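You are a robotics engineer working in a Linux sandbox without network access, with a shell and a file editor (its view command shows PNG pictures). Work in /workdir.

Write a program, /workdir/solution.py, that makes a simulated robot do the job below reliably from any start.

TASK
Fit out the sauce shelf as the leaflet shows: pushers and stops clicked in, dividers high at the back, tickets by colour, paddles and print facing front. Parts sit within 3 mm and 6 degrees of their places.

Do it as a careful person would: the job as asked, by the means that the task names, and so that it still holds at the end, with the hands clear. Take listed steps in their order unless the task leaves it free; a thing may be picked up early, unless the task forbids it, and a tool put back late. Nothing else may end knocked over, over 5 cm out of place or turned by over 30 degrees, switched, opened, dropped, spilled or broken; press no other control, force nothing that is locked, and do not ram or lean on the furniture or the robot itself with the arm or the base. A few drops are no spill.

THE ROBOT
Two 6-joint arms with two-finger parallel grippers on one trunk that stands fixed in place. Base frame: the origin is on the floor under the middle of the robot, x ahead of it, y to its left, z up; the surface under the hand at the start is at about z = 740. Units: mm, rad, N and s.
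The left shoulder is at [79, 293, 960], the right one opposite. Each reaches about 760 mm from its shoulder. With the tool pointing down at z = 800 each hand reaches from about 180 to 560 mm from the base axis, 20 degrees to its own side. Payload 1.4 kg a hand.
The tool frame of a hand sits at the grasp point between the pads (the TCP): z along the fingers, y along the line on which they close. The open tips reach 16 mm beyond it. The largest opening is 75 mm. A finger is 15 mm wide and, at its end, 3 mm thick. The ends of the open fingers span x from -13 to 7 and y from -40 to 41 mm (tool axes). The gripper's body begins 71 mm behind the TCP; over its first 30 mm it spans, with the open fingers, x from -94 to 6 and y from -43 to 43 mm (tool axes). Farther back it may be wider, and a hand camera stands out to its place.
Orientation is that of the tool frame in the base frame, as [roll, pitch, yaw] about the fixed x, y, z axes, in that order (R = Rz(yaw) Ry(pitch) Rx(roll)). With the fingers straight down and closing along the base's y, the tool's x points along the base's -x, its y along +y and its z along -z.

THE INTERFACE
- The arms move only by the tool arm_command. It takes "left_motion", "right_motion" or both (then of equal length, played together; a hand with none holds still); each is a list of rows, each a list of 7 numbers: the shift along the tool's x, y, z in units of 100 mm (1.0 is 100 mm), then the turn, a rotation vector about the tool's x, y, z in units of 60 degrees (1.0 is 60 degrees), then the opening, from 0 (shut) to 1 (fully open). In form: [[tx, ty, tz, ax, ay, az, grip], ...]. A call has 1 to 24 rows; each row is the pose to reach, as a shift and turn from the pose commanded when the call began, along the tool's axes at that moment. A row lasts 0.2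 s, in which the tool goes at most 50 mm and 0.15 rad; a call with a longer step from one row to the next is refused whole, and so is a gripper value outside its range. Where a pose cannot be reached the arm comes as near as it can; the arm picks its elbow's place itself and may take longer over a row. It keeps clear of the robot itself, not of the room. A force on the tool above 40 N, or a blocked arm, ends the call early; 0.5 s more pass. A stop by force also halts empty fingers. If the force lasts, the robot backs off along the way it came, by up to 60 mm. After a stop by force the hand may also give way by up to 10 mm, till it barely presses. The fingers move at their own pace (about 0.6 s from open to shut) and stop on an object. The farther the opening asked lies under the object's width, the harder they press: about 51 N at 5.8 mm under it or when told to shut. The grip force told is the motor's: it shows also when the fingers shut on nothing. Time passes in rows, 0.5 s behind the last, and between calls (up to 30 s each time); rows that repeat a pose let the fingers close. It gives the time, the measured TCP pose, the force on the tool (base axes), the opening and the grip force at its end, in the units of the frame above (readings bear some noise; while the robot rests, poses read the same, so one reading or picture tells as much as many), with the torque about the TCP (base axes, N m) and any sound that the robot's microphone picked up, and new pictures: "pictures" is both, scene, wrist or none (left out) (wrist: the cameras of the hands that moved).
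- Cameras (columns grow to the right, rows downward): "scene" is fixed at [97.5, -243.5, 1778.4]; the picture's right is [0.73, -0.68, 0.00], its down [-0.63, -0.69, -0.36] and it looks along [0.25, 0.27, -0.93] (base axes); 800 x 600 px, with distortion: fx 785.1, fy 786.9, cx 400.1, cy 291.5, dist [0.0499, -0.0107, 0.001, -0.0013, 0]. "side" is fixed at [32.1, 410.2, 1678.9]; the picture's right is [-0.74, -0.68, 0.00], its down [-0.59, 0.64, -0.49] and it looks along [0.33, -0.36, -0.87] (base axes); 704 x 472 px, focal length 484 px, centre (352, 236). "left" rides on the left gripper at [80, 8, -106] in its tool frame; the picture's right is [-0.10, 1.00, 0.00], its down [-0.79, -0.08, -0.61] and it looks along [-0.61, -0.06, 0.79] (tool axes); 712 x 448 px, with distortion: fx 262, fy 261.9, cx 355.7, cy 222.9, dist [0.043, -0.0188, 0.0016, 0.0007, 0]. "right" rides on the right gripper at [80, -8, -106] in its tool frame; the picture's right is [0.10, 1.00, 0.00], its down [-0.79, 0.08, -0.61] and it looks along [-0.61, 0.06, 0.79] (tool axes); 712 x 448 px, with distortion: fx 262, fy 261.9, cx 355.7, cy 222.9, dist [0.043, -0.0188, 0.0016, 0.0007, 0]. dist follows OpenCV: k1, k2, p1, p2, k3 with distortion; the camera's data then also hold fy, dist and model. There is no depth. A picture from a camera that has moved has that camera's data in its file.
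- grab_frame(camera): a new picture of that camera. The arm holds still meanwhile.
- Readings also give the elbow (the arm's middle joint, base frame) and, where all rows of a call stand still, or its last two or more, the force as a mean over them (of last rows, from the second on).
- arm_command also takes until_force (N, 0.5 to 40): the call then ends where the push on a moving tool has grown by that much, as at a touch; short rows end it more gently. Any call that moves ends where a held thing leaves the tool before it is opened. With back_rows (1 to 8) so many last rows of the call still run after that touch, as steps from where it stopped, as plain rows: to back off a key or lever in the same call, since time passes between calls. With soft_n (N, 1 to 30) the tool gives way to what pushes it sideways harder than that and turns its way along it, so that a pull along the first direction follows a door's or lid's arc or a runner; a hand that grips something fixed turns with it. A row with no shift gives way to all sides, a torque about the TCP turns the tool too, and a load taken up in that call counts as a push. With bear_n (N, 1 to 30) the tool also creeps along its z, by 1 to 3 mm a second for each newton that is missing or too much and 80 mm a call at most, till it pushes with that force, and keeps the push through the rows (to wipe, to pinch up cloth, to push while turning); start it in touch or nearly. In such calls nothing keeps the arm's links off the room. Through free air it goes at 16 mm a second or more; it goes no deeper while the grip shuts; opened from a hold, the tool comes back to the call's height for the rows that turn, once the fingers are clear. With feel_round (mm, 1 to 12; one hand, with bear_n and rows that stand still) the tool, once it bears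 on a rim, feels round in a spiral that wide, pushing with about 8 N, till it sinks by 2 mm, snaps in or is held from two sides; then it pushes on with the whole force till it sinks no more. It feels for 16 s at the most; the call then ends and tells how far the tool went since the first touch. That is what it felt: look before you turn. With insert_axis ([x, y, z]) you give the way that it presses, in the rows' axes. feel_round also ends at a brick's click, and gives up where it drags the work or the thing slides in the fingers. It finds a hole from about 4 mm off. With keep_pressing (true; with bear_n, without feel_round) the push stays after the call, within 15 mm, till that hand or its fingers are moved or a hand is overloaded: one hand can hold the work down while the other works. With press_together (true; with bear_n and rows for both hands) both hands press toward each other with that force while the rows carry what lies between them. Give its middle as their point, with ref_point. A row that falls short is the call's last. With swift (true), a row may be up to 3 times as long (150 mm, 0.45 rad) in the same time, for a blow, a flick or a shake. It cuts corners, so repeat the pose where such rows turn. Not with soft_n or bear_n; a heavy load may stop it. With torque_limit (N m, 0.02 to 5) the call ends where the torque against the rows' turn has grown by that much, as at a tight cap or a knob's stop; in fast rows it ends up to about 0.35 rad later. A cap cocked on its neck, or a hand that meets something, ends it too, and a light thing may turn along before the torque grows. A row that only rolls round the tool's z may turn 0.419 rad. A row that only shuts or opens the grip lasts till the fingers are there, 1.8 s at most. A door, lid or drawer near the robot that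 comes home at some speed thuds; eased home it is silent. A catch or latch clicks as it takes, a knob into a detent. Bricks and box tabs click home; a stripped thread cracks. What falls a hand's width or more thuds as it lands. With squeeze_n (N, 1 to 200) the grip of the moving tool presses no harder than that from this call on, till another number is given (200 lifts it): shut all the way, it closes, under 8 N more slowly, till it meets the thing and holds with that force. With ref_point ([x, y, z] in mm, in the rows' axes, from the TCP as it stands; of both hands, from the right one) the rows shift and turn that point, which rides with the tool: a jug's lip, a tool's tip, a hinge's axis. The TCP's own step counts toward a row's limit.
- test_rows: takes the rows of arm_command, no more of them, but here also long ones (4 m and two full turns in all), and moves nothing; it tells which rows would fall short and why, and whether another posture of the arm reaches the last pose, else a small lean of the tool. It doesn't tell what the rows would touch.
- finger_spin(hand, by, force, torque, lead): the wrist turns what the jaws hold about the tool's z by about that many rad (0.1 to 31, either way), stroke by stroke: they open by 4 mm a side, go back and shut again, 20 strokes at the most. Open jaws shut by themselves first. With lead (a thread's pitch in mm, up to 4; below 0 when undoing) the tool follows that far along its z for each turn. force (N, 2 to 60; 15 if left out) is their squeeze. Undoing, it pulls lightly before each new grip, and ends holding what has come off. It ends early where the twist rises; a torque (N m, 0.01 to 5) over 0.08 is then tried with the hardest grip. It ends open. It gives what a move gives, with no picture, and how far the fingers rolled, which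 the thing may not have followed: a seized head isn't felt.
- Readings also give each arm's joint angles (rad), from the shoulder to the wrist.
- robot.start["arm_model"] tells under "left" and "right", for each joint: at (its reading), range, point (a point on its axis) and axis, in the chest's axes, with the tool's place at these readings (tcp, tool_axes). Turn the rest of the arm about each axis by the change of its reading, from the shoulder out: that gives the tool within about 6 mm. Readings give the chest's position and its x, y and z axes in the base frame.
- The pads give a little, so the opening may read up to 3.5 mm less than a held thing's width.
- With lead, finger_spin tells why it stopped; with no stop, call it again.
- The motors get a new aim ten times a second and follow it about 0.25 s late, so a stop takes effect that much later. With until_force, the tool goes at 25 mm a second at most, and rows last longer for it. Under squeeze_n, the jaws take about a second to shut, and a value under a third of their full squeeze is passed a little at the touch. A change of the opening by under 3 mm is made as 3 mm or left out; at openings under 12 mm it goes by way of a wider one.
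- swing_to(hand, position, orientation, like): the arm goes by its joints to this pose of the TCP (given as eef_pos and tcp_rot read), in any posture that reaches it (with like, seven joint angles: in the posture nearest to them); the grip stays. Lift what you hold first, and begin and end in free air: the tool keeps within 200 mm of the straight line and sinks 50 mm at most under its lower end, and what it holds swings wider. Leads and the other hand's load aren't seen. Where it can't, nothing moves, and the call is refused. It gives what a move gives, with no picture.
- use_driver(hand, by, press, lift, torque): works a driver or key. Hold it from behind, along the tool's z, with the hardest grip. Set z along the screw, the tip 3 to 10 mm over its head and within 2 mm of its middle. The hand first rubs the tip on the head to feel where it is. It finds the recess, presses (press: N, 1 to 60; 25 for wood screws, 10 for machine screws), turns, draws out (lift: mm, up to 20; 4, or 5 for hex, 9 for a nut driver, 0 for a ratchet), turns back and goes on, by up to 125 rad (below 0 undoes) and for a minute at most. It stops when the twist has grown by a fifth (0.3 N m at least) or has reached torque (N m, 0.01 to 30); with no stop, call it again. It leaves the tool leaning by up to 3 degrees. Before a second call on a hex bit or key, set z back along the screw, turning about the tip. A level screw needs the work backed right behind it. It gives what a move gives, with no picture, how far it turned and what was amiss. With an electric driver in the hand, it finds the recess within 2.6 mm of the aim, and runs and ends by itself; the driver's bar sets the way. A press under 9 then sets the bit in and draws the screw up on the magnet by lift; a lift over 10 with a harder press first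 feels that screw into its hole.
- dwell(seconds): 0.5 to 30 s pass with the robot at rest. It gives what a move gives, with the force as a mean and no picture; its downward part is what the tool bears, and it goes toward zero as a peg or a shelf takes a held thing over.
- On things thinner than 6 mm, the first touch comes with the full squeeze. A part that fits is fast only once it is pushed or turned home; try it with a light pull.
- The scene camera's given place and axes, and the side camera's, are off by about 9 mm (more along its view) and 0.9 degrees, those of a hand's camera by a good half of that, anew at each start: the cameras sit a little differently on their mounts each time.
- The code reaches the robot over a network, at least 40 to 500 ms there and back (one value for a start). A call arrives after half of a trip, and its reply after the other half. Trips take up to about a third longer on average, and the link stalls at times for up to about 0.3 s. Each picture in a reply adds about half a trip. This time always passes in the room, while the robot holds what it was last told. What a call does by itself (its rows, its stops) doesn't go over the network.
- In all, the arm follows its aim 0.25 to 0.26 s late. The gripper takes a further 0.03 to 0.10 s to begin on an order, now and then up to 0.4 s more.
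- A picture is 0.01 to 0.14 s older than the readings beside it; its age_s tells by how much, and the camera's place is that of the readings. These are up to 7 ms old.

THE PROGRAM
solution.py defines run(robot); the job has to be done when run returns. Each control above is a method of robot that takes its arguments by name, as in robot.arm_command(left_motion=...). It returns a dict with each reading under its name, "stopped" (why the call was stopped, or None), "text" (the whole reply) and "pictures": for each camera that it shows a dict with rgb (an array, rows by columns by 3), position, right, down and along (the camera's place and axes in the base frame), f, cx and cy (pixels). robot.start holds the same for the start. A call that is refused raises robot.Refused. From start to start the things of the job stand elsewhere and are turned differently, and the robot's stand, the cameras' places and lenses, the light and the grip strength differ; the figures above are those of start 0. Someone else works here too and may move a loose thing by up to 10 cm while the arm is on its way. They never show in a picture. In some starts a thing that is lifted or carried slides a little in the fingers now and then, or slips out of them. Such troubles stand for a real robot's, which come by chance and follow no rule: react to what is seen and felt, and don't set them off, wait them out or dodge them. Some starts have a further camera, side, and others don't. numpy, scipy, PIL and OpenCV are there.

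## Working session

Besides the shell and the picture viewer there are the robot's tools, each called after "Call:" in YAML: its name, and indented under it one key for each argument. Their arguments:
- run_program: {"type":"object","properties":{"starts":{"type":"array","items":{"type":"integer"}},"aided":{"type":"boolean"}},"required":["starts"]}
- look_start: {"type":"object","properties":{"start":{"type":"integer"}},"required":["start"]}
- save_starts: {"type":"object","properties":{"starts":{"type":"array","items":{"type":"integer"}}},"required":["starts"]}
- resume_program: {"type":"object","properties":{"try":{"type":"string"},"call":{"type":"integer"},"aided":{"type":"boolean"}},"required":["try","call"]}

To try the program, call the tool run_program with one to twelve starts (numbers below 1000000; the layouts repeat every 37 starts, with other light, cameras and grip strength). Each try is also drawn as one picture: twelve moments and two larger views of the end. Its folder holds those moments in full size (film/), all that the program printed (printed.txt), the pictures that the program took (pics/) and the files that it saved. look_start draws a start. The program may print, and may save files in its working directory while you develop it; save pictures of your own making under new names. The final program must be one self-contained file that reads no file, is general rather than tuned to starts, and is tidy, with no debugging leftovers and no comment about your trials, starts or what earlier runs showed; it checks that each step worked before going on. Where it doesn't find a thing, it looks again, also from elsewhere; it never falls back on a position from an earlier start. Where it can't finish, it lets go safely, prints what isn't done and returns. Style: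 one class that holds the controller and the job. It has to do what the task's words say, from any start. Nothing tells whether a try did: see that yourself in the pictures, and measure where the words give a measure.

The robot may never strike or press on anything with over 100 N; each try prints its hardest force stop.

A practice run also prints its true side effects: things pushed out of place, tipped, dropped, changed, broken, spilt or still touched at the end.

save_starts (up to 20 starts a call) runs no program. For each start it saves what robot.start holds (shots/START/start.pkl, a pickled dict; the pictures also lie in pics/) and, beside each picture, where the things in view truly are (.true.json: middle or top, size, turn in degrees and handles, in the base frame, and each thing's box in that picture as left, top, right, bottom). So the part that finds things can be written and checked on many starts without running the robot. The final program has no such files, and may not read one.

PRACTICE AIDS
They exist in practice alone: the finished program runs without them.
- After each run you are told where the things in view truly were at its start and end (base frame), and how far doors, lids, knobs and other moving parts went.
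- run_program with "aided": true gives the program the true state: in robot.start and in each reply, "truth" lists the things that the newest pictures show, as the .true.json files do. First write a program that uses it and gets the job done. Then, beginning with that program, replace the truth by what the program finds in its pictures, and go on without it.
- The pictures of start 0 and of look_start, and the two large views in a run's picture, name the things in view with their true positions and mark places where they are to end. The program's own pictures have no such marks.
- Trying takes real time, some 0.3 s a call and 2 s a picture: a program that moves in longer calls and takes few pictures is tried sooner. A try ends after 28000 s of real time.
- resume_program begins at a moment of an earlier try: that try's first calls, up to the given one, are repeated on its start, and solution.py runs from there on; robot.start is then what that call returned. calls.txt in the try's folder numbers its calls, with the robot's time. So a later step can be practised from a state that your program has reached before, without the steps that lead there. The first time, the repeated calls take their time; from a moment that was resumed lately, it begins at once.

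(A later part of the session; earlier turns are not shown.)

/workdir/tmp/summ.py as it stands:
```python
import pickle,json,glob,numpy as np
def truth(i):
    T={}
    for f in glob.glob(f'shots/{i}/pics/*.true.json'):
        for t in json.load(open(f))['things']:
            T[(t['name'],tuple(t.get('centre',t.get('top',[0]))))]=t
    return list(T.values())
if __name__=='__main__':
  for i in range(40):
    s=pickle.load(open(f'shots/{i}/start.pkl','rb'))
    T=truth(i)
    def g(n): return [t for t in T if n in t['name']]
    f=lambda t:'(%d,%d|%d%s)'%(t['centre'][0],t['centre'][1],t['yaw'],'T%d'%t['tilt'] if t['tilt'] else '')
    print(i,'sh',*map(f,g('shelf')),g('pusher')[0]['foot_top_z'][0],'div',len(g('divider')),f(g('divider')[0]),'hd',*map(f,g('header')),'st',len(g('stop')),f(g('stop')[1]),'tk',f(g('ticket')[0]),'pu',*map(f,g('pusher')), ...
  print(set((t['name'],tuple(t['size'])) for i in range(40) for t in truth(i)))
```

```bash
cd /workdir && python3 -c "
import pickle,cv2,numpy as np
s=pickle.load(open('shots/0/start.pkl','rb'))
im=s['pictures']['scene']['rgb'][:,:,::-1]
cv2.imwrite('tmp/a.png',cv2.resize(im[0:320,430:800],None,fx=4,fy=4,interpolation=cv2.INTER_CUBIC))
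cv2.imwrite('tmp/b.png',cv2.resize(im[130:570,270:700],None,fx=3,fy=3,interpolation=cv2.INTER_CUBIC))
import sys; sys.path.insert(0,'tmp')
from summ import truth
S={}
for i in range(40):
  for t in truth(i):
    S.setdefault(t['name'],t)
for k,v in S.items(): print(v)
for i in range(40):
  s=pickle.load(open(f'shots/{i}/start.pkl','rb'))
  p=s['pictures']
  print(i,p['scene']['position'],p['scene']['f'],p['left']['f'],p['left']['rgb'].shape[:2],s['left_eef_pos'],s['right_eef_pos'],s['chest position'])
"
```

```text
{'name': 'lane divider', 'centre': [400.0, 281.0, 775.0], 'size': [5.0, 208.0, 68.0], 'yaw': -90.0, 'tilt': 0, 'foot_top_z': [741.0, 809.0], 'box': [428, 27, 453, 205]}
{'name': 'marinara ticket', 'centre': [465.0, -283.0, 758.0], 'size': [56.0, 5.0, 36.0], 'yaw': -90.0, 'tilt': 0, 'foot_top_z': [740.0, 776.0], 'box': [1, 229, 53, 247]}
{'name': 'pesto ticket', 'centre': [525.0, -283.0, 758.0], 'size': [56.0, 5.0, 36.0], 'yaw': -90.0, 'tilt': 0, 'foot_top_z': [740.0, 776.0], 'box': [36, 258, 85, 276]}
{'name': 'alfredo ticket', 'centre': [405.0, -283.0, 758.0], 'size': [56.0, 5.0, 36.0], 'yaw': -90.0, 'tilt': 0, 'foot_top_z': [740.0, 776.0], 'box': [-18, 193, 17, 209]}
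{'name': 'header sign', 'centre': [400.0, 453.0, 800.0], 'size': [200.0, 10.0, 120.0], 'yaw': 0.0, 'tilt': 0, 'foot_top_z': [740.0, 860.0], 'box': [560, 0, 732, 244]}
{'name': 'pusher', 'centre': [302.0, -149.0, 769.0], 'size': [52.0, 39.0, 58.0], 'yaw': -97.0, 'tilt': 0, 'foot_top_z': [740.0, 798.0], 'box': [-16, 75, 59, 123]}
{'name': 'front stop', 'centre': [405.0, -187.0, 766.0], 'size': [60.0, 5.0, 52.0], 'yaw': -90.0, 'tilt': 0, 'foot_top_z': [740.0, 792.0], 'box': [12, 183, 85, 210]}
{'name': 'sauce shelf', 'centre': [410.0, 60.0, 752.0], 'size': [300.0, 230.0, 24.0], 'yaw': -90.0, 'tilt': 0, 'foot_top_z': [740.0, 764.0], 'box': [60, 37, 381, 252]}
{'name': 'punch carrier', 'centre': [445.0, -685.0, 751.0], 'size': [256.0, 112.0, 22.0], 'yaw': -90.0, 'tilt': 0, 'foot_top_z': [740.0, 762.0]}
{'name': 'sealed dip cup', 'centre': [385.0, 598.0, 760.0], 'size': [58.0, 58.0, 40.0], 'yaw': -90.0, 'tilt': 0, 'foot_top_z': [740.0, 780.0], 'box': [441, 168, 491, 215]}
{'name': 'frozen spinach stromboli', 'centre': [525.0, 598.0, 756.0], 'size': [46.0, 140.0, 32.0], 'yaw': -93.0, 'tilt': 0, 'foot_top_z': [740.0, 772.0], 'box': [428, 250, 440, 289]}
{'name': 'brown pizza box left front ear', 'centre': [404.0, 698.0, 741.0], 'handles': [[414.0, 675.0, 741.0]], 'moves': 'turns', 'axis': [-1.0, 0.0, 0.0], 'pivot': [404.0, 727.0, 741.0], 'now': 0.0, 'shut_open': [90.0, 0.0], 'box': [510, 141, 564, 173]}
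{'name': 'sauce shelf leaflet', 'centre': [678.0, -25.0, 873.0], 'size': [420.0, 193.0, 265.0], 'yaw': -94.0, 'tilt': 0, 'foot_top_z': [740.0, 1005.0], 'box': [244, 272, 533, 464]}
0 [  97.5 -243.5 1778.4] 785.1 262.0 (448, 712) [351.9, 182.2, 959.5] [260.6, -469.2, 1015.2] [0.1, -0.1, 960.1]
1 [ 169.   -19.1 1829.3] 584.7 262.0 (448, 712) [266.5, 461.2, 957.5] [260.4, -466.3, 956.9] [-0.1, 0.0, 960.1]
2 [4.7600e+01 3.0000e-01 2.1579e+03] 811.9 262.0 (448, 712) [300.7, 140.2, 999.6] [279.0, -436.5, 956.6] [-0.1, -0.0, 959.9]
3 [ 416.5   34.4 1905.7] 585.9 262.0 (448, 712) [353.2, 179.8, 959.5] [261.2, -468.4, 956.0] [-0.0, 0.1, 960.1]
4 [ 266.6  157.3 1857.6] 595.0 262.0 (448, 712) [294.6, 413.7, 957.8] [272.6, -577.0, 960.0] [0.0, 0.0, 960.0]
5 [ 283.3   10.8 1878.1] 623.5 262.0 (448, 712) [277.4, 444.0, 1001.6] [248.8, -485.1, 957.4] [-0.1, 0.1, 960.0]
6 [ 175.8 -311.7 1774. ] 557.8 262.0 (448, 712) [325.0, 78.2, 959.4] [238.6, -494.9, 957.8] [-0.0, 0.1, 959.9]
7 [ 132.6   99.7 1807.6] 592.9 262.0 (448, 712) [302.0, 145.8, 982.3] [261.6, -468.0, 956.4] [0.0, -0.2, 960.0]
8 [ 167.   118.1 1748. ] 774.4 262.0 (448, 712) [274.0, 18.9, 960.1] [355.4, -327.2, 958.3] [-0.1, 0.1, 959.9]
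9 [ 375.3  187.  1860.4] 518.2 262.0 (448, 712) [263.2, 81.4, 1010.3] [261.2, -470.4, 1020.0] [-0.0, -0.0, 959.9]
10 [ 217.  -264.8 2196.2] 811.9 262.0 (448, 712) [279.0, 437.9, 959.2] [245.9, -488.0, 1008.5] [-0.0, -0.0, 960.1]
11 [ 168.1  -97.7 1841.1] 626.3 262.0 (448, 712) [302.1, 402.0, 958.7] [210.3, -514.1, 998.9] [0.2, -0.1, 959.9]
12 [ 242.   -52.  1862.7] 674.9 262.0 (448, 712) [280.1, 439.9, 1015.2] [244.9, -485.5, 976.2] [-0.0, 0.1, 959.9]
13 [ 559.5  -33.7 1860.2] 608.8 262.0 (448, 712) [305.7, 131.2, 959.5] [279.3, -443.9, 981.4] [0.0, 0.1, 960.1]
14 [ 198.5  179.8 1814.7] 581.2 262.0 (448, 712) [295.8, 410.0, 958.4] [265.5, -581.0, 960.6] [-0.1, -0.0, 959.9]
15 [ 391.5   16.7 1870. ] 499.2 262.0 (448, 712) [296.4, 410.1, 978.9] [216.3, -506.9, 981.5] [-0.0, 0.1, 960.1]
16 [ 321.6  285.2 1835.1] 587.3 262.0 (448, 712) [288.3, 422.9, 955.9] [231.1, -497.6, 991.6] [-0.0, 0.0, 959.9]
17 [ 502.   -82.5 1829.5] 710.6 262.0 (448, 712) [302.8, 385.6, 956.6] [267.8, -288.5, 1000.2] [-0.1, 0.0, 960.0]
18 [ 448.2 -139.2 1783.2] 531.3 262.0 (448, 712) [307.6, 132.1, 989.5] [314.6, -109.0, 959.1] [-0.0, -0.0, 960.1]
19 [ 589.7  129.7 1861.8] 755.1 262.0 (448, 712) [315.0, 109.5, 959.4] [264.1, -467.8, 957.3] [-0.1, 0.2, 960.1]
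20 [ 165.7  248.  1786.3] 597.3 262.0 (448, 712) [250.4, 107.4, 1021.2] [262.9, -466.3, 957.0] [-0.0, 0.0, 960.0]
21 [ 130.8   69.1 2181.6] 811.9 262.0 (448, 712) [308.6, 124.6, 987.5] [260.2, -468.1, 957.4] [0.0, -0.1, 960.2]
22 [ 397.8   78.4 1868.6] 486.8 262.0 (448, 712) [296.6, 408.6, 956.2] [263.7, -584.8, 958.8] [-0.1, 0.0, 960.0]
23 [ 164.3   32.2 1840.3] 648.7 262.0 (448, 712) [296.0, 412.6, 957.1] [219.6, -506.3, 983.6] [0.0, 0.0, 959.9]
24 [ 357.    57.5 1860.6] 587.5 262.0 (448, 712) [314.2, 116.4, 959.0] [262.3, -465.3, 956.6] [-0.1, -0.0, 960.1]
25 [ 568.9 -303.3 2163.9] 769.4 262.0 (448, 712) [305.8, 384.0, 987.1] [338.4, -299.4, 997.9] [-0.2, 0.0, 960.1]
26 [ 553.2  -53.1 1889.7] 492.6 262.0 (448, 712) [291.7, 416.1, 956.9] [226.1, -506.0, 1001.6] [-0.2, -0.1, 960.0]
27 [ 541.5  -27.5 1812.6] 685.1 262.0 (448, 712) [312.7, 119.6, 958.9] [323.8, -224.6, 996.3] [0.2, 0.0, 959.9]
28 [ 269.1 -177.2 1853.5] 577.8 262.0 (448, 712) [293.2, 408.2, 957.7] [218.9, -510.8, 957.7] [0.0, -0.0, 960.0]
29 [ 283.9  -41.2 1870. ] 581.2 262.0 (448, 712) [279.7, 439.4, 958.5] [244.7, -486.8, 956.3] [-0.1, -0.2, 960.1]
30 [ 187.4  253.5 1791. ] 603.0 262.0 (448, 712) [307.8, 126.1, 959.1] [262.3, -465.3, 956.2] [-0.2, -0.0, 959.8]
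31 [ 263.5 -102.  1854.7] 596.0 262.0 (448, 712) [324.0, 79.1, 960.0] [272.1, -575.6, 960.4] [0.1, 0.2, 960.2]
32 [ 152.3   55.9 1808. ] 585.7 262.0 (448, 712) [321.7, 84.9, 959.9] [245.7, -482.5, 1021.4] [0.1, -0.0, 960.0]
33 [ 226.3 -170.4 1864.9] 609.2 262.0 (448, 712) [291.5, 414.4, 954.7] [272.5, -576.9, 960.5] [-0.1, 0.0, 960.1]
34 [ 154.5  172.1 1807.3] 584.8 262.0 (448, 712) [307.1, 385.3, 987.9] [195.9, -525.0, 1000.9] [0.1, 0.0, 960.0]
35 [ 208.7   17.1 1845. ] 580.2 262.0 (448, 712) [307.6, 125.7, 959.1] [261.9, -467.5, 1004.7] [-0.0, 0.0, 960.1]
36 [ 267.3 -212.8 1884.8] 587.8 262.0 (448, 712) [292.4, 416.5, 956.5] [273.6, -576.1, 959.1] [-0.1, 0.2, 960.0]
37 [ 567.  -214.6 1747.5] 550.0 262.0 (448, 712) [303.0, 136.9, 959.1] [309.2, -121.1, 958.8] [0.1, 0.1, 960.0]
38 [ 225.4  126.7 1845. ] 597.9 262.0 (448, 712) [265.8, 460.9, 957.9] [259.8, -465.4, 1016.3] [-0.2, -0.1, 960.0]
39 [ 121.7  296.5 2154. ] 811.9 262.0 (448, 712) [339.3, 243.8, 1000.0] [281.0, -439.3, 956.8] [0.2, -0.1, 960.1]
```

View /workdir/tmp/a.png

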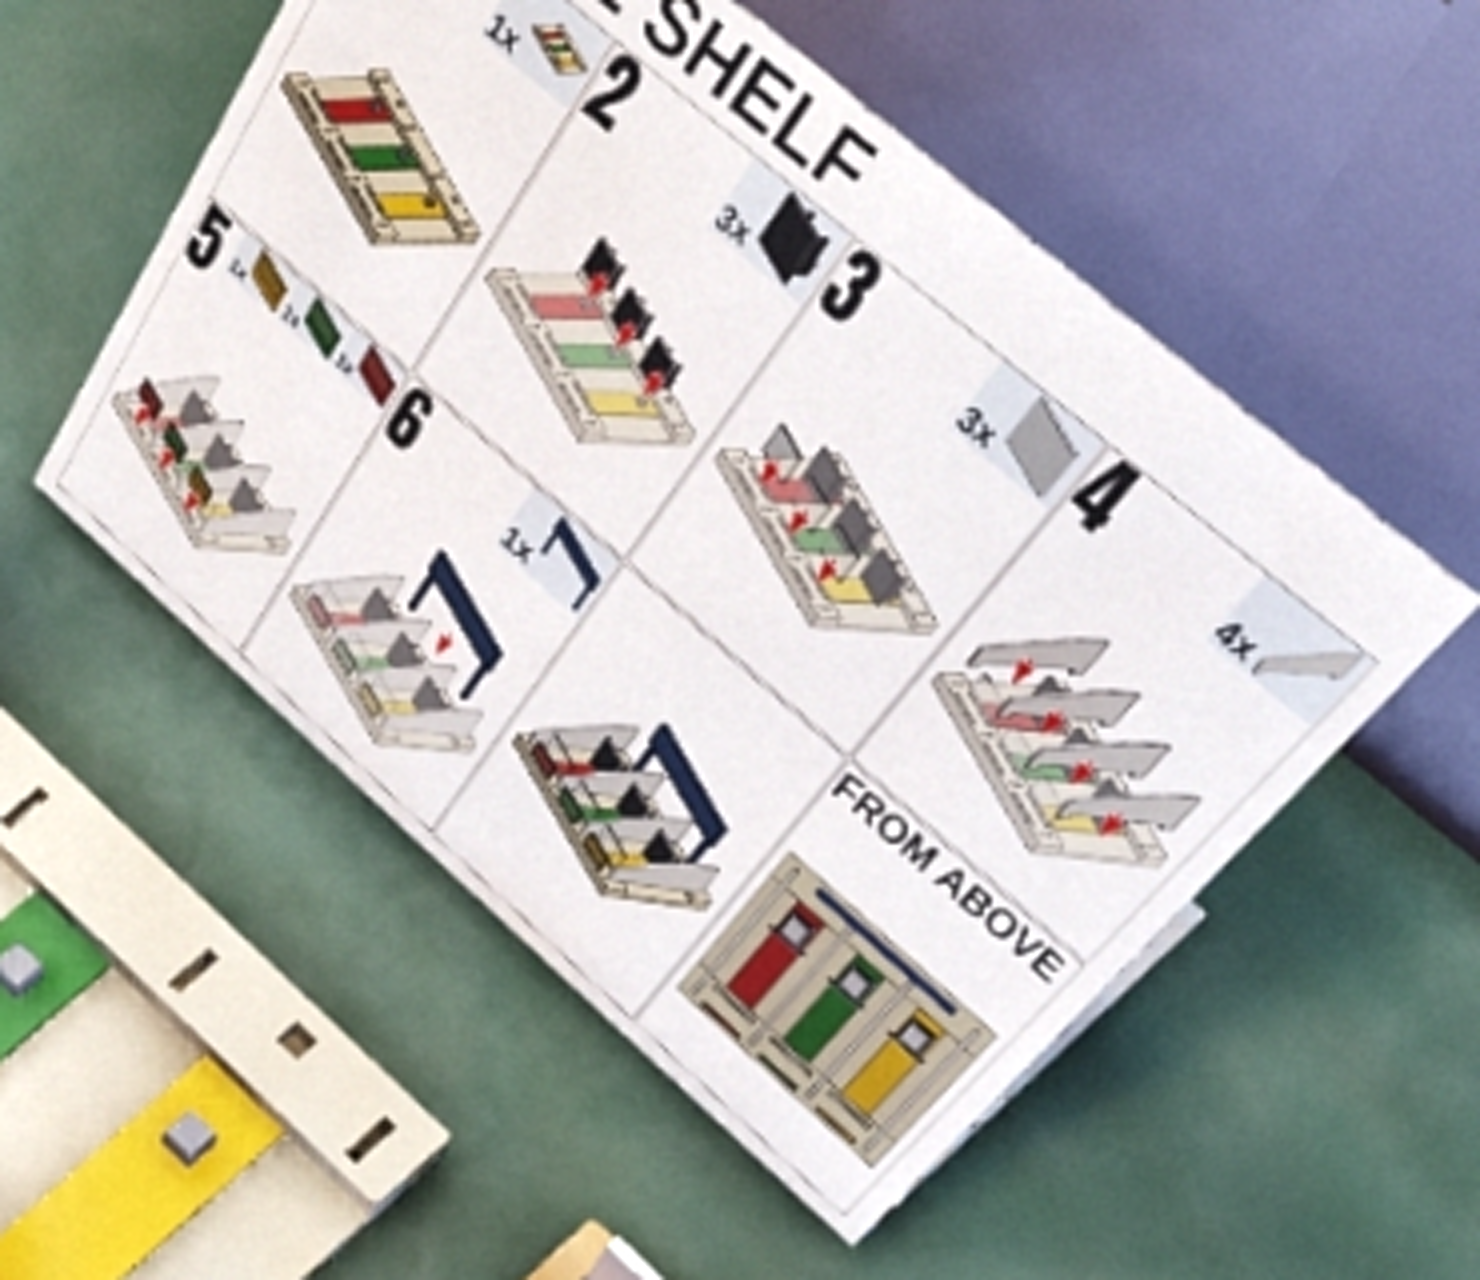

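View /workdir/tmp/b.png

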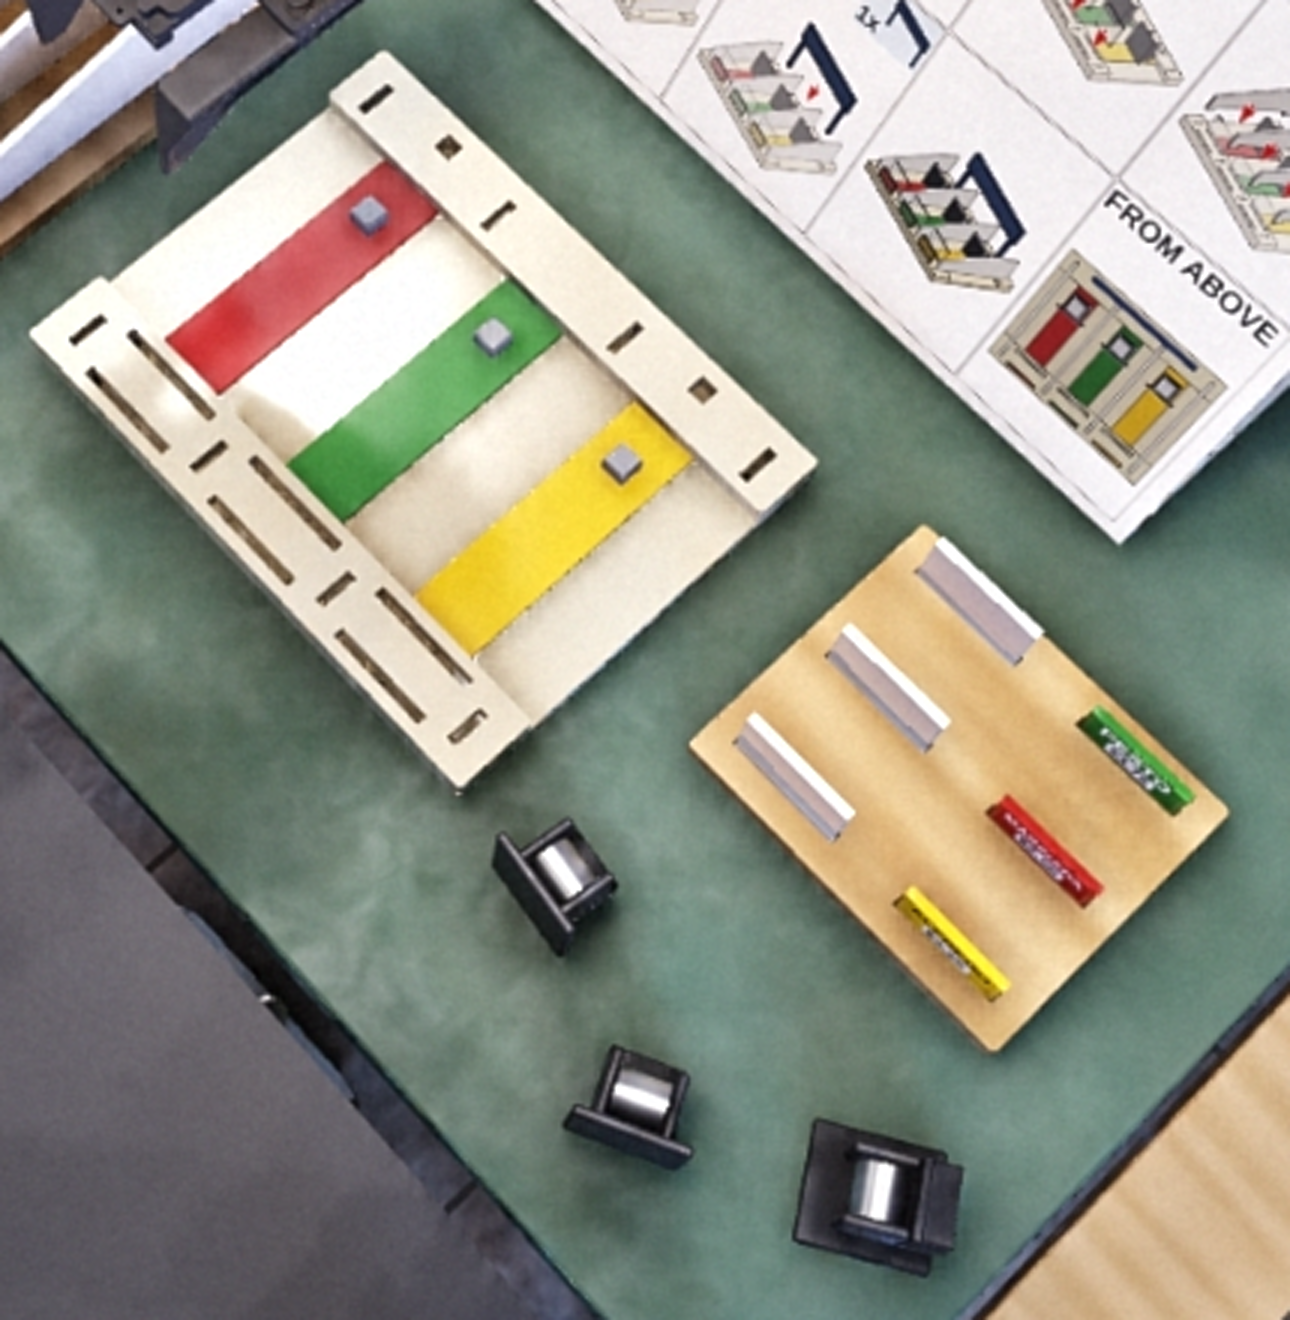

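```bash
mkdir -p /workdir/dev && cd /workdir && cat > dev/kin.py <<'E'
import numpy as np, cv2, pickle, time
from scipy.spatial.transform import Rotation as Rot

def rotv(v):
    return cv2.Rodrigues(np.asarray(v, float).reshape(3, 1))[0]
def logr(R):
    return Rot.from_matrix(R).as_rotvec()
def pose(R=None, p=(0, 0, 0)):
    T = np.eye(4)
    if R is not None: T[:3, :3] = R
    T[:3, 3] = p
    return T
def inv(T):
    return pose(T[:3, :3].T, -T[:3, :3].T @ T[:3, 3])
def rx(d): return rotv([np.radians(d), 0, 0])
def ry(d): return rotv([0, np.radians(d), 0])
def rz(d): return rotv([0, 0, np.radians(d)])
DOWN = np.diag([-1., 1., -1.])
def tool_R(yaw=0, pitch=0, roll=0):
    """pitch>0: fingers point forward (away from the camera side)"""
    return rz(yaw) @ rx(roll) @ ry(-pitch) @ DOWN
J = [0, 1, 3, 4, 5, 6]
class Kin:
    def __init__(s, start, side):
        m = start['arm_model'][side]
        s.at = np.array(m['at'])[J]; s.rng = np.array(m['range'])[J]
        s.pt = np.array(m['point'])[J] + [0, 0, 960.]
        s.ax = np.array(m['axis'])[J]; s.ax /= np.linalg.norm(s.ax, axis=1)[:, None]
        U, _, V = np.linalg.svd(np.array(m['tool_axes']).T)
        s.T0 = pose(U @ V, np.array(m['tcp']) + [0, 0, 960.])
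    def fk(s, q, full=False):
        T = np.eye(4); P = []; A = []
        for i in range(6):
            P.append(T[:3, :3] @ s.pt[i] + T[:3, 3]); A.append(T[:3, :3] @ s.ax[i])
            R = rotv(s.ax[i] * (q[i] - s.at[i]))
            T = T @ pose(R, s.pt[i] - R @ s.pt[i])
        T = T @ s.T0
        if not full: return T
        P = np.array(P); A = np.array(A)
        return T, np.vstack([np.cross(A, T[:3, 3] - P).T, A.T]), P
    def ik(s, T, q=None, n=60):
        q = np.array(s.at if q is None else q, float)
        W = np.array([1, 1, 1, 200, 200, 200.])
        for _ in range(n):
            F, Jm, _ = s.fk(q, True)
            e = np.r_[T[:3, 3] - F[:3, 3], logr(T[:3, :3] @ F[:3, :3].T)] * W
            if np.linalg.norm(e) < .02: break
            A = Jm * W[:, None]
            dq = np.linalg.solve(A.T @ A + 20 * np.eye(6), A.T @ e)
            q = np.clip(q + dq * min(1, .3 / np.abs(dq).max()), s.rng[:, 0], s.rng[:, 1])
        return q, np.linalg.norm(e)
def read_T(r, side):
    return pose(Rot.from_euler('xyz', r[side + '_tcp_rot']).as_matrix(), r[side + '_eef_pos'])
def read_q(r, side):
    return np.array(r[side + '_joint angles'])[J]
def cam_T(p):
    U, _, V = np.linalg.svd(np.array([p['right'], p['down'], p['along']]).T)
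    return pose(U @ V, p['position'])
E
cat > tmp/t1.py <<'E'
import sys; sys.path.insert(0,'dev')
from kin import *
np.set_printoptions(precision=2,suppress=True,linewidth=160)
s=pickle.load(open('shots/0/start.pkl','rb'))
for side in ('left','right'):
    K=Kin(s,side)
    T,Jm,P=K.fk([0,0,np.pi/2,0,np.pi/2,0],True); print(T,P,Jm[3:].T,sep='\n')
    for i in (1,2,8,18):
        s2=pickle.load(open(f'shots/{i}/start.pkl','rb'))
        D=inv(K.fk(read_q(s2,side)))@read_T(s2,side); C=inv(read_T(s2,side))@cam_T(s2['pictures'][side]); print(D[:3,3],np.degrees(logr(D[:3,:3])),C[:3,3],np.degrees(logr(C[:3,:3])))
K=Kin(s,'right')
for pitch in (0,15,30,45,60):
  for z in (770,850):
    o=[]
    for y in (-450,-300,-150,0,100,200):
        ok=[x for x in range(100,800,10) if K.ik(pose(tool_R(0,pitch),[x,y,z]))[1]<1]
        o.append((y,ok[0],ok[-1]) if ok else None)
    print(pitch,z,o)
E
python3 tmp/t1.py
```

```text
[[  -0.     -0.      1.    565.29]
 [   0.      1.      0.    300.01]
 [  -1.      0.     -0.   1239.96]
 [   0.      0.      0.      1.  ]]
[[  60.    300.    919.1 ]
 [  79.96  299.98  960.  ]
 [  80.05  299.98 1224.01]
 [ 324.99  299.93 1283.96]
 [ 398.98  300.06 1323.5 ]
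 [ 434.3   300.06 1283.99]]
[[ 0.  0. -1.]
 [-0.  1.  0.]
 [-0.  1.  0.]
 [-0.  1. -0.]
 [-0. -0.  1.]
 [-1. -0.  0.]]
[0.18 0.08 0.3 ] [-0.01  0.11 -0.03] [  79.97    8.8  -106.72] [-28.46 -31.48  91.77]
[-0.17  0.15  0.1 ] [ 0.06 -0.05 -0.07] [  79.97    8.58 -106.96] [-28.45 -31.48  91.87]
[-0.32  0.27 -0.13] [ 0.04 -0.08 -0.13] [  79.96    8.74 -106.66] [-28.38 -31.31  91.85]
[0.06 0.22 0.11] [-0.09  0.03  0.04] [  79.9     8.85 -106.61] [-28.39 -31.36  91.75]
[[   0.      0.      1.    565.27]
 [  -0.      1.     -0.   -300.06]
 [  -1.     -0.      0.   1239.96]
 [   0.      0.      0.      1.  ]]
[[  60.   -300.    919.1 ]
 [  80.   -299.97  960.  ]
 [  79.97 -299.93 1224.02]
 [ 325.05 -300.   1284.  ]
 [ 398.97 -300.03 1323.45]
 [ 434.35 -300.   1283.92]]
[[ 0.  0.  1.]
 [ 0.  1.  0.]
 [ 0.  1. -0.]
 [ 0.  1. -0.]
 [ 0. -0. -1.]
 [ 1. -0.  0.]]
[ 0.04 -0.02  0.17] [-0.06  0.   -0.02] [  80.47   -7.24 -105.98] [-30.57 -27.75  81.1 ]
[-0.37  0.04 -0.09] [ 0.08  0.03 -0.02] [  80.4    -7.47 -106.03] [-30.62 -27.88  81.21]
[ 0.06 -0.12  0.51] [-0.01  0.09  0.08] [  80.59   -7.37 -106.01] [-30.54 -27.67  81.12]
[-0.1   0.24  0.07] [-0.01  0.01 -0.03] [  80.23   -7.39 -105.88] [-30.58 -27.76  81.09]
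0 770 [(-450, 100, 520), (-300, 110, 550), (-150, 100, 520), (0, 100, 450), (100, 100, 370), (200, 100, 200)]
0 850 [(-450, 100, 510), (-300, 100, 530), (-150, 100, 510), (0, 100, 430), (100, 100, 340), (200, 100, 150)]
15 770 [(-450, 100, 590), (-300, 170, 610), (-150, 100, 590), (0, 100, 520), (100, 100, 430), (200, 100, 270)]
15 850 [(-450, 100, 570), (-300, 100, 590), (-150, 100, 570), (0, 100, 500), (100, 100, 410), (200, 100, 220)]
30 770 [(-450, 100, 650), (-300, 240, 670), (-150, 100, 650), (0, 100, 580), (100, 100, 500), (200, 100, 340)]
30 850 [(-450, 100, 640), (-300, 130, 660), (-150, 100, 640), (0, 100, 570), (100, 100, 480), (200, 100, 290)]
45 770 [(-450, 100, 710), (-300, 310, 730), (-150, 100, 710), (0, 100, 640), (100, 100, 560), (200, 100, 410)]
45 850 [(-450, 100, 700), (-300, 200, 720), (-150, 100, 700), (0, 100, 630), (100, 100, 550), (200, 100, 390)]
60 770 [(-450, 150, 760), (-300, 360, 780), (-150, 150, 760), (0, 110, 690), (100, 100, 620), (200, 100, 480)]
60 850 [(-450, 150, 760), (-300, 340, 780), (-150, 150, 760), (0, 110, 690), (100, 100, 610), (200, 120, 480)]
```

Call:
look_start:
  start: 29

```text
t: 0.0
left_eef_pos: [279.7, 439.4, 958.5]
left_tcp_rot: [3.14, -0.004, -3.138]
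left_contact_force: [1.2, 1.0, -0.1]
left_ft_torque: [-0.02, -0.01, 0.0]
left_finger_gap: 75.0
left_gripper_force: 0.2
left_joint angles: [-0.485, 0.106, 0.0, 1.799, 1.239, 1.574, -0.482]
left_elbow: [102.0, 321.9, 1223.0]
right_eef_pos: [244.7, -486.8, 956.3]
right_tcp_rot: [-3.133, -0.009, 3.138]
right_contact_force: [-0.4, 0.7, -0.4]
right_ft_torque: [-0.01, 0.01, 0.0]
right_finger_gap: 75.0
right_gripper_force: 0.0
right_joint angles: [-0.679, 0.094, 0.0, 1.822, 1.227, 1.583, -0.675]
right_elbow: [95.0, -328.0, 1223.0]
chest position: [-0.1, -0.2, 960.1]
chest axes: [[1.0, 0.0, 0.0], [0.0, 1.0, 0.0], [0.0, 0.0, 1.0]]
pictures: runs/003_start29/pics/000_scene.png, runs/003_start29/pics/000_right.png, runs/003_start29/pics/000_left.png, runs/003_start29/pics/000_side.png
```

View /workdir/runs/003_start29/pics/000_scene.png

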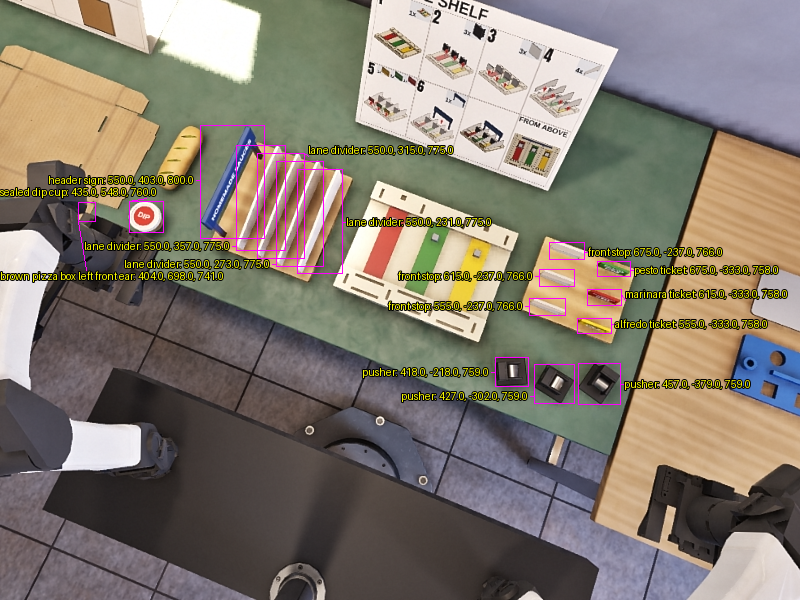

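```bash
cd /workdir && cat > dev/base.py <<'E'
np.set_printoptions(precision=2, suppress=True, linewidth=200)
class Rig:
    def __init__(s, robot):
        s.robot = robot; s.r = robot.start; s.log = [('start', robot.start, None)]
        s.kin = {k: Kin(robot.start, k) for k in ('left', 'right')} if 'arm_model' in robot.start else None
        s.cmd = {k: read_T(s.r, k) for k in ('left', 'right')}
        s.grip = {k: 1.0 for k in ('left', 'right')}
    def rows(s, side, Ts, tag='', **kw):
        C = inv(s.cmd[side]); rows = []
        for T in Ts:
            D = C @ T
            rows.append([*map(float, D[:3, 3] / 100), *map(float, logr(D[:3, :3]) / (np.pi / 3)), s.grip[side]])
        s.r = s.robot.arm_command(**{side + '_motion': rows}, **kw)
        s.cmd[side] = Ts[-1].copy()
        if s.r['stopped']:
            print('STOP', s.r['stopped']); s.cmd[side] = read_T(s.r, side)
        s.log.append((tag, s.r, (side, s.cmd[side].copy())))
        return s.r
    def go(s, side, T, step=40, tag='', hold=0, **kw):
        A = s.cmd[side]; w = logr(A[:3, :3].T @ T[:3, :3]); d = T[:3, 3] - A[:3, 3]
        n = int(max(np.linalg.norm(d) / step, np.linalg.norm(w) / .13)) + 1
        Ts = [pose(A[:3, :3] @ rotv(w * k / n), A[:3, 3] + d * k / n) for k in range(1, n + 1)] + [T] * hold
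        while len(Ts) > 24:
            s.rows(side, Ts[:24]); Ts = Ts[24:]
        return s.rows(side, Ts, tag, **kw)
    def snap(s, side, T, tag):
        s.go(side, T, hold=1, tag=tag, pictures='wrist')
        D = read_T(s.r, side)
        print(tag, 't', s.r['t'], D[:3, 3] - T[:3, 3], np.degrees(logr(D[:3, :3] @ T[:3, :3].T)), s.r[side + '_contact_force'])
    def save(s):
        pickle.dump(s.log, open('log.pkl', 'wb'))
E
cat > dev/e1.py <<'E'
def run(robot):
    g = Rig(robot)
    print(robot.start.get('truth'))
    print([a for a in dir(robot) if not a.startswith('_')])
    P = lambda x, y, z, yaw=0, pitch=0, roll=0: pose(tool_R(yaw, pitch, roll), [x, y, z])
    try:
        g.snap('left', P(400, 340, 900, 0, 10), 'rackL1'); print(g.r['text']); print(list(g.r))
        g.snap('left', P(300, 300, 860, 0, 10), 'rackL2')
        g.snap('left', P(400, 200, 830, 80, 20), 'rackL3')
        g.snap('left', P(400, 330, 870, 80, 20), 'rackL4')
        g.snap('left', P(400, 80, 880, 0, 0), 'shelfL1')
        g.snap('left', P(340, 100, 800, 0, 0), 'shelfL2')
        g.snap('left', P(460, 100, 810, 0, 15), 'shelfL3')
        g.snap('left', P(540, 100, 880, 0, 35), 'leaf1')
        g.snap('left', P(540, -50, 880, -10, 45), 'leaf2')
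        g.go('left', P(280, 440, 960))
        g.snap('right', P(320, -260, 900), 'push1')
        g.snap('right', P(320, -332, 830), 'push2')
        g.snap('right', P(280, -238, 840), 'push3')
        g.snap('right', P(300, -200, 840, 80, 0), 'push4')
        g.snap('right', P(290, -290, 840, -70, 0), 'push5')
        g.snap('right', P(330, -380, 830, 90, 0), 'push6')
        g.snap('right', P(440, -235, 870, 0, 10), 'rackR1')
        g.snap('right', P(400, -235, 830, 0, 25), 'rackR2')
        g.snap('right', P(400, 20, 880, 0, 10), 'shelfR1')
        g.snap('right', P(340, 0, 800, 0, 10), 'shelfR2')
        g.snap('right', P(460, 0, 810, 0, 25), 'shelfR3')
        g.snap('right', P(400, -40, 830, 70, 10), 'shelfR4')
        g.grip['right'] = .5
        g.snap('right', P(400, -40, 830, 70, 10), 'half')
        g.grip['right'] = 0
        g.go('right', g.cmd['right'], hold=4)
        g.snap('right', P(400, -40, 830, 70, 10), 'shut')
        g.grip['right'] = 1
        g.go('right', P(330, -40, 950, 0, 0))
        g.snap('left', P(330, 130, 960, -90, 55), 'hand1')
        g.go('right', P(330, -40, 950, 90, 0))
        g.snap('left', P(330, 190, 960, -90, 55), 'hand2')
    except Exception as e:
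        import traceback; traceback.print_exc(); print(repr(e))
    g.save()
E
cat dev/kin.py dev/base.py dev/e1.py > solution.py
```

```text
(no output)
```

Call:
run_program:
  starts: [0]
  aided: true

```text
start 0: the program ran to its end; ended at 67 s after 29 calls; force stops 0; side effects: none; picture: runs/004_start0/film.png
truly, at the start (base frame, mm): lane divider middle [400.0, 281.0, 775.0], turned -90.0 degrees; lane divider middle [400.0, 323.0, 775.0], turned -90.0 degrees; lane divider middle [400.0, 365.0, 775.0], turned -90.0 degrees; lane divider middle [400.0, 407.0, 775.0], turned -90.0 degrees; marinara ticket middle [465.0, -283.0, 758.0], turned -90.0 degrees; pesto ticket middle [525.0, -283.0, 758.0], turned -90.0 degrees; alfredo ticket middle [405.0, -283.0, 758.0], turned -90.0 degrees; header sign middle [400.0, 453.0, 800.0], turned 0.0 degrees; pusher middle [302.0, -149.0, 769.0], turned -97.0 degrees; front stop middle [405.0, -187.0, 766.0], turned -90.0 degrees; pusher middle [259.0, -238.0, 769.0], turned -63.0 degrees; front stop middle [465.0, -187.0, 766.0], turned -90.0 degrees; pusher middle [307.0, -332.0, 759.0], turned -147.0 degrees; front stop middle [525.0, -187.0, 766.0], turned -90.0 degrees; sauce shelf middle [410.0, 60.0, 752.0], turned -90.0 degrees; punch carrier middle [445.0, -685.0, 751.0], turned -90.0 degrees
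truly, at the end (base frame, mm): lane divider middle [400.0, 281.0, 775.0], turned -90.0 degrees; lane divider middle [400.0, 323.0, 775.0], turned -90.0 degrees; lane divider middle [400.0, 365.0, 775.0], turned -90.0 degrees; lane divider middle [400.0, 407.0, 775.0], turned -90.0 degrees; marinara ticket middle [465.0, -283.0, 758.0], turned -90.0 degrees; pesto ticket middle [525.0, -283.0, 758.0], turned -90.0 degrees; alfredo ticket middle [405.0, -283.0, 758.0], turned -90.0 degrees; header sign middle [400.0, 453.0, 800.0], turned 0.0 degrees; pusher middle [302.0, -149.0, 769.0], turned -97.0 degrees; front stop middle [405.0, -187.0, 766.0], turned -90.0 degrees; pusher middle [259.0, -238.0, 769.0], turned -63.0 degrees; front stop middle [465.0, -187.0, 766.0], turned -90.0 degrees; pusher middle [307.0, -332.0, 759.0], turned -147.0 degrees; front stop middle [525.0, -187.0, 766.0], turned -90.0 degrees; sauce shelf middle [410.0, 60.0, 752.0], turned -90.0 degrees; sauce shelf leaflet middle [703.0, -1.0, 873.0], turned -90.0 degrees
s: [260.5, -469.2, 1015.2]
right_tcp_rot: [-3.129, 0.002, 3.138]
right_contact_force: [0.0, -0.8, 0.1]
right_ft_torque: [-0.01, 0.03, 0.03]
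right_finger_gap: 75.0
right_gripper_force: 0.1
right_joint angles: [-0.6, 0.096, 0.0, 1.585, 1.452, 1.58, -0.597]
right_elbow: [96.9, -326.1, 1223.1]
left joints allow a turn about the tool's z of: [1.92, -2.269]
chest position: [0.1, -0.1, 960.1]
chest axes: [[1.0, 0.0, 0.0], [0.0, 1.0, 0.0], [0.0, 0.0, 1.0]]
['stopped', 'text', 't', 'left_eef_pos', 'left_tcp_rot', 'left_contact_force', 'left_ft_torque', 'left_finger_gap', 'left_gripper_force', 'left_joint angles', 'left_elbow', 'right_eef_pos', 'right_tcp_rot', 'right_contact_force', 'right_ft_torque', 'right_finger_gap', 'right_gripper_force', 'right_joint angles', 'right_elbow', "left joints allow a turn about the tool's z of", 'chest position', 'chest axes', 'truth', 'pictures']
rackL2 t 3.2 [ 1.9 -0.2 -0.7] [-0.37  0.49 -0.27] [3.6, 0.5, 0.3]
rackL3 t 6.3 [-0.6 -0.8  1. ] [-0.56 -0.21  0.08] [-4.6, 3.2, -0.8]
rackL4 t 7.9 [-1.3 -2.1 -2.5] [0.12 0.72 0.29] [3.5, -0.6, -0.9]
shelfL1 t 11.1 [2.4 1.7 2. ] [ 0.09 -0.63  0.44] [-1.0, 1.3, -0.4]
shelfL2 t 12.6 [ 2.1  0.8 -5.2] [ 0.72  0.51 -0.32] [3.5, -2.2, -0.3]
shelfL3 t 14.2 [-3.8 -0.7  2.3] [-0.31  0.39 -0.17] [-4.1, 1.8, 0.8]
leaf1 t 15.6 [ -5.5  -0.8 -12.9] [0.36 2.17 0.04] [1.6, -0.9, -1.4]
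leaf2 t 17.2 [-1.5 -0.4  3.1] [-0.36 -0.03 -0.18] [-7.9, 7.6, -1.3]
push1 t 23.0 [ 2.  -0.5  3.3] [ 0.26 -0.52  0.09] [1.6, 1.1, 1.5]
push2 t 24.4 [ 2.9 -0.3  2.8] [-0.09 -0.63 -0.21] [-0.3, 0.6, 1.7]
push3 t 25.9 [ 3.1 -1.7 -0.3] [ 0.32 -0.23  0.32] [3.7, -0.3, -2.4]
push4 t 28.9 [-1.  -1.4 -0.3] [ 0.29 -0.03 -0.67] [-0.8, -2.3, 0.0]
push5 t 33.9 [-0.5 -0.3 -1. ] [0.07 0.49 0.3 ] [3.7, 0.4, 0.1]
push6 t 39.1 [ 0.   0.9 -1.2] [-0.11  0.55 -0.18] [3.6, -0.4, -1.0]
rackR1 t 42.6 [-1.1 -0.7  2.3] [ 0.43 -0.31  0.17] [-4.4, -0.6, -0.5]
rackR2 t 44.0 [-0.7  1.7 -2.5] [0.34 0.71 0.25] [4.8, 0.8, -0.5]
shelfR1 t 46.2 [ 2.5 -3.2  4.9] [ 0.03 -0.6   0.21] [-5.4, -5.8, -2.0]
shelfR2 t 47.6 [-1.9 -2.5 -4.2] [-0.6   0.72  0.1 ] [3.2, 3.5, -0.8]
shelfR3 t 49.2 [-6.1 -0.2  4.1] [0.55 0.71 0.05] [-6.2, -5.4, 0.0]
shelfR4 t 52.1 [ 0.8 -1.9 -8.2] [-0.6   0.44 -0.78] [2.4, 1.5, -1.1]
half t 53.3 [ 0.1 -2.1 -6.5] [-0.57  0.19 -0.3 ] [4.8, 3.3, -0.6]
shut t 56.3 [-1.  -3.  -6.5] [-0.67  0.58 -0.36] [3.0, 2.3, -0.5]
hand1 t 62.5 [-3.9  2.5 -2.8] [0.79 0.76 0.5 ] [-2.8, 0.4, -2.1]
hand2 t 66.9 [-2.7  0.9 -3. ] [0.85 0.29 0.01] [-3.2, -1.6, -0.7]
```

```bash
cd /workdir; ls runs/004_start0 runs/004_start0/pics | head -30; head -c 600 runs/004_start0/printed.txt; echo; sed -n 2,3p runs/004_start0/printed.txt; head -3 runs/004_start0/calls.txt | cut -c1-300; cat > dev/mont.py <<'E'
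import pickle,sys,cv2,numpy as np,glob
def load(run):
    f=glob.glob(f'/workdir/runs/{run}*/**/log.pkl',recursive=True)[0]
    return pickle.load(open(f,'rb'))
def pic(L,tag):
    for t,r,c in L:
        if t==tag and r['pictures']: return r['pictures'][c[0]],r,c
if __name__=='__main__':
    L=load(sys.argv[1]); ims=[]
    for t in sys.argv[2:]:
        im=pic(L,t)[0]['rgb'][::-1,::-1,::-1].copy(); cv2.putText(im,t,(5,20),0,.7,(0,255,255),2); ims.append(im)
    if len(ims)%2: ims.append(ims[0]*0)
    cv2.imwrite('/workdir/tmp/a.png',np.vstack([np.hstack(ims[i:i+2]) for i in range(0,len(ims),2)]))
E
python3 dev/mont.py 004 rackL1 rackL2 rackL3 rackL4 shelfL1 shelfL2
```

```text
runs/004_start0:
calls.txt
film
film.png
log.pkl
pics
printed.txt
solution.py

runs/004_start0/pics:
000_left.json
000_left.png
000_right.json
000_right.png
000_scene.json
000_scene.png
000_side.json
000_side.png
001_left.json
001_left.png
002_left.json
002_left.png
003_left.json
003_left.png
005_left.json
005_left.png
006_left.json
006_left.png
007_left.json
007_left.png
[{'name': 'lane divider', 'centre': [400.0, 281.0, 775.0], 'size': [5.0, 208.0, 68.0], 'yaw': -90.0, 'tilt': 0, 'foot_top_z': [741.0, 809.0]}, {'name': 'lane divider', 'centre': [400.0, 323.0, 775.0], 'size': [5.0, 208.0, 68.0], 'yaw': -90.0, 'tilt': 0, 'foot_top_z': [741.0, 809.0]}, {'name': 'lane divider', 'centre': [400.0, 365.0, 775.0], 'size': [5.0, 208.0, 68.0], 'yaw': -90.0, 'tilt': 0, 'foot_top_z': [741.0, 809.0]}, {'name': 'lane divider', 'centre': [400.0, 407.0, 775.0], 'size': [5.0, 208.0, 68.0], 'yaw': -90.0, 'tilt': 0, 'foot_top_z': [741.0, 809.0]}, {'name': 'marinara ticket', 'ce
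['Refused', 'start']
rackL1 t 1.8 [1.2 1.4 6. ] [ 0.49 -0.83  0.29] [0.1, 1.0, 1.1]
1 1.8 s arm_command
2 3.2 s arm_command
3 6.3 s arm_command
```

View /workdir/tmp/a.png

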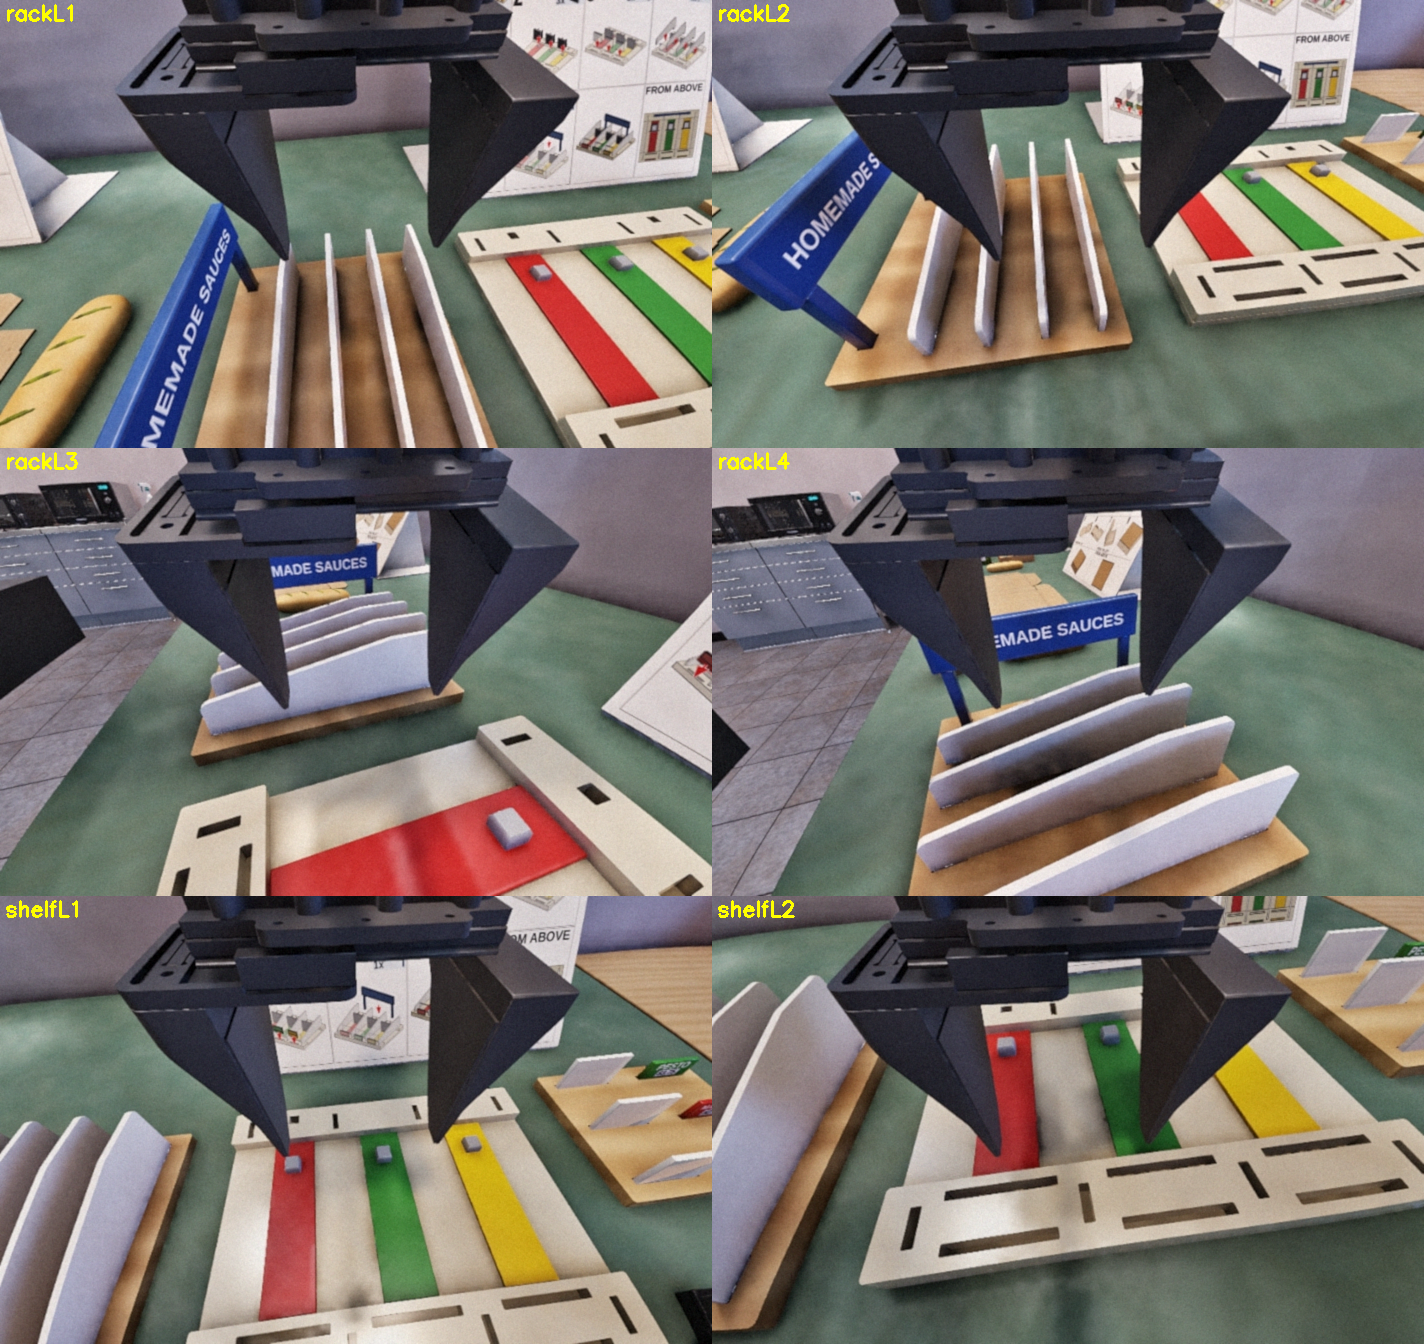

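```bash
cd /workdir && python3 dev/mont.py 004 push2 push3 push4 push6 rackR2 shut hand1 hand2; cp tmp/a.png tmp/b.png;  python3 - <<'E'
import sys; sys.path.insert(0,'/workdir/dev')
from mont import *
L=load('004')
a=[pic(L,t)[0]['rgb'][::-1,::-1,::-1] for t in ('leaf1','leaf2')]
cv2.imwrite('/workdir/tmp/a.png',np.hstack(a))
E
```

```text
(no output)
```

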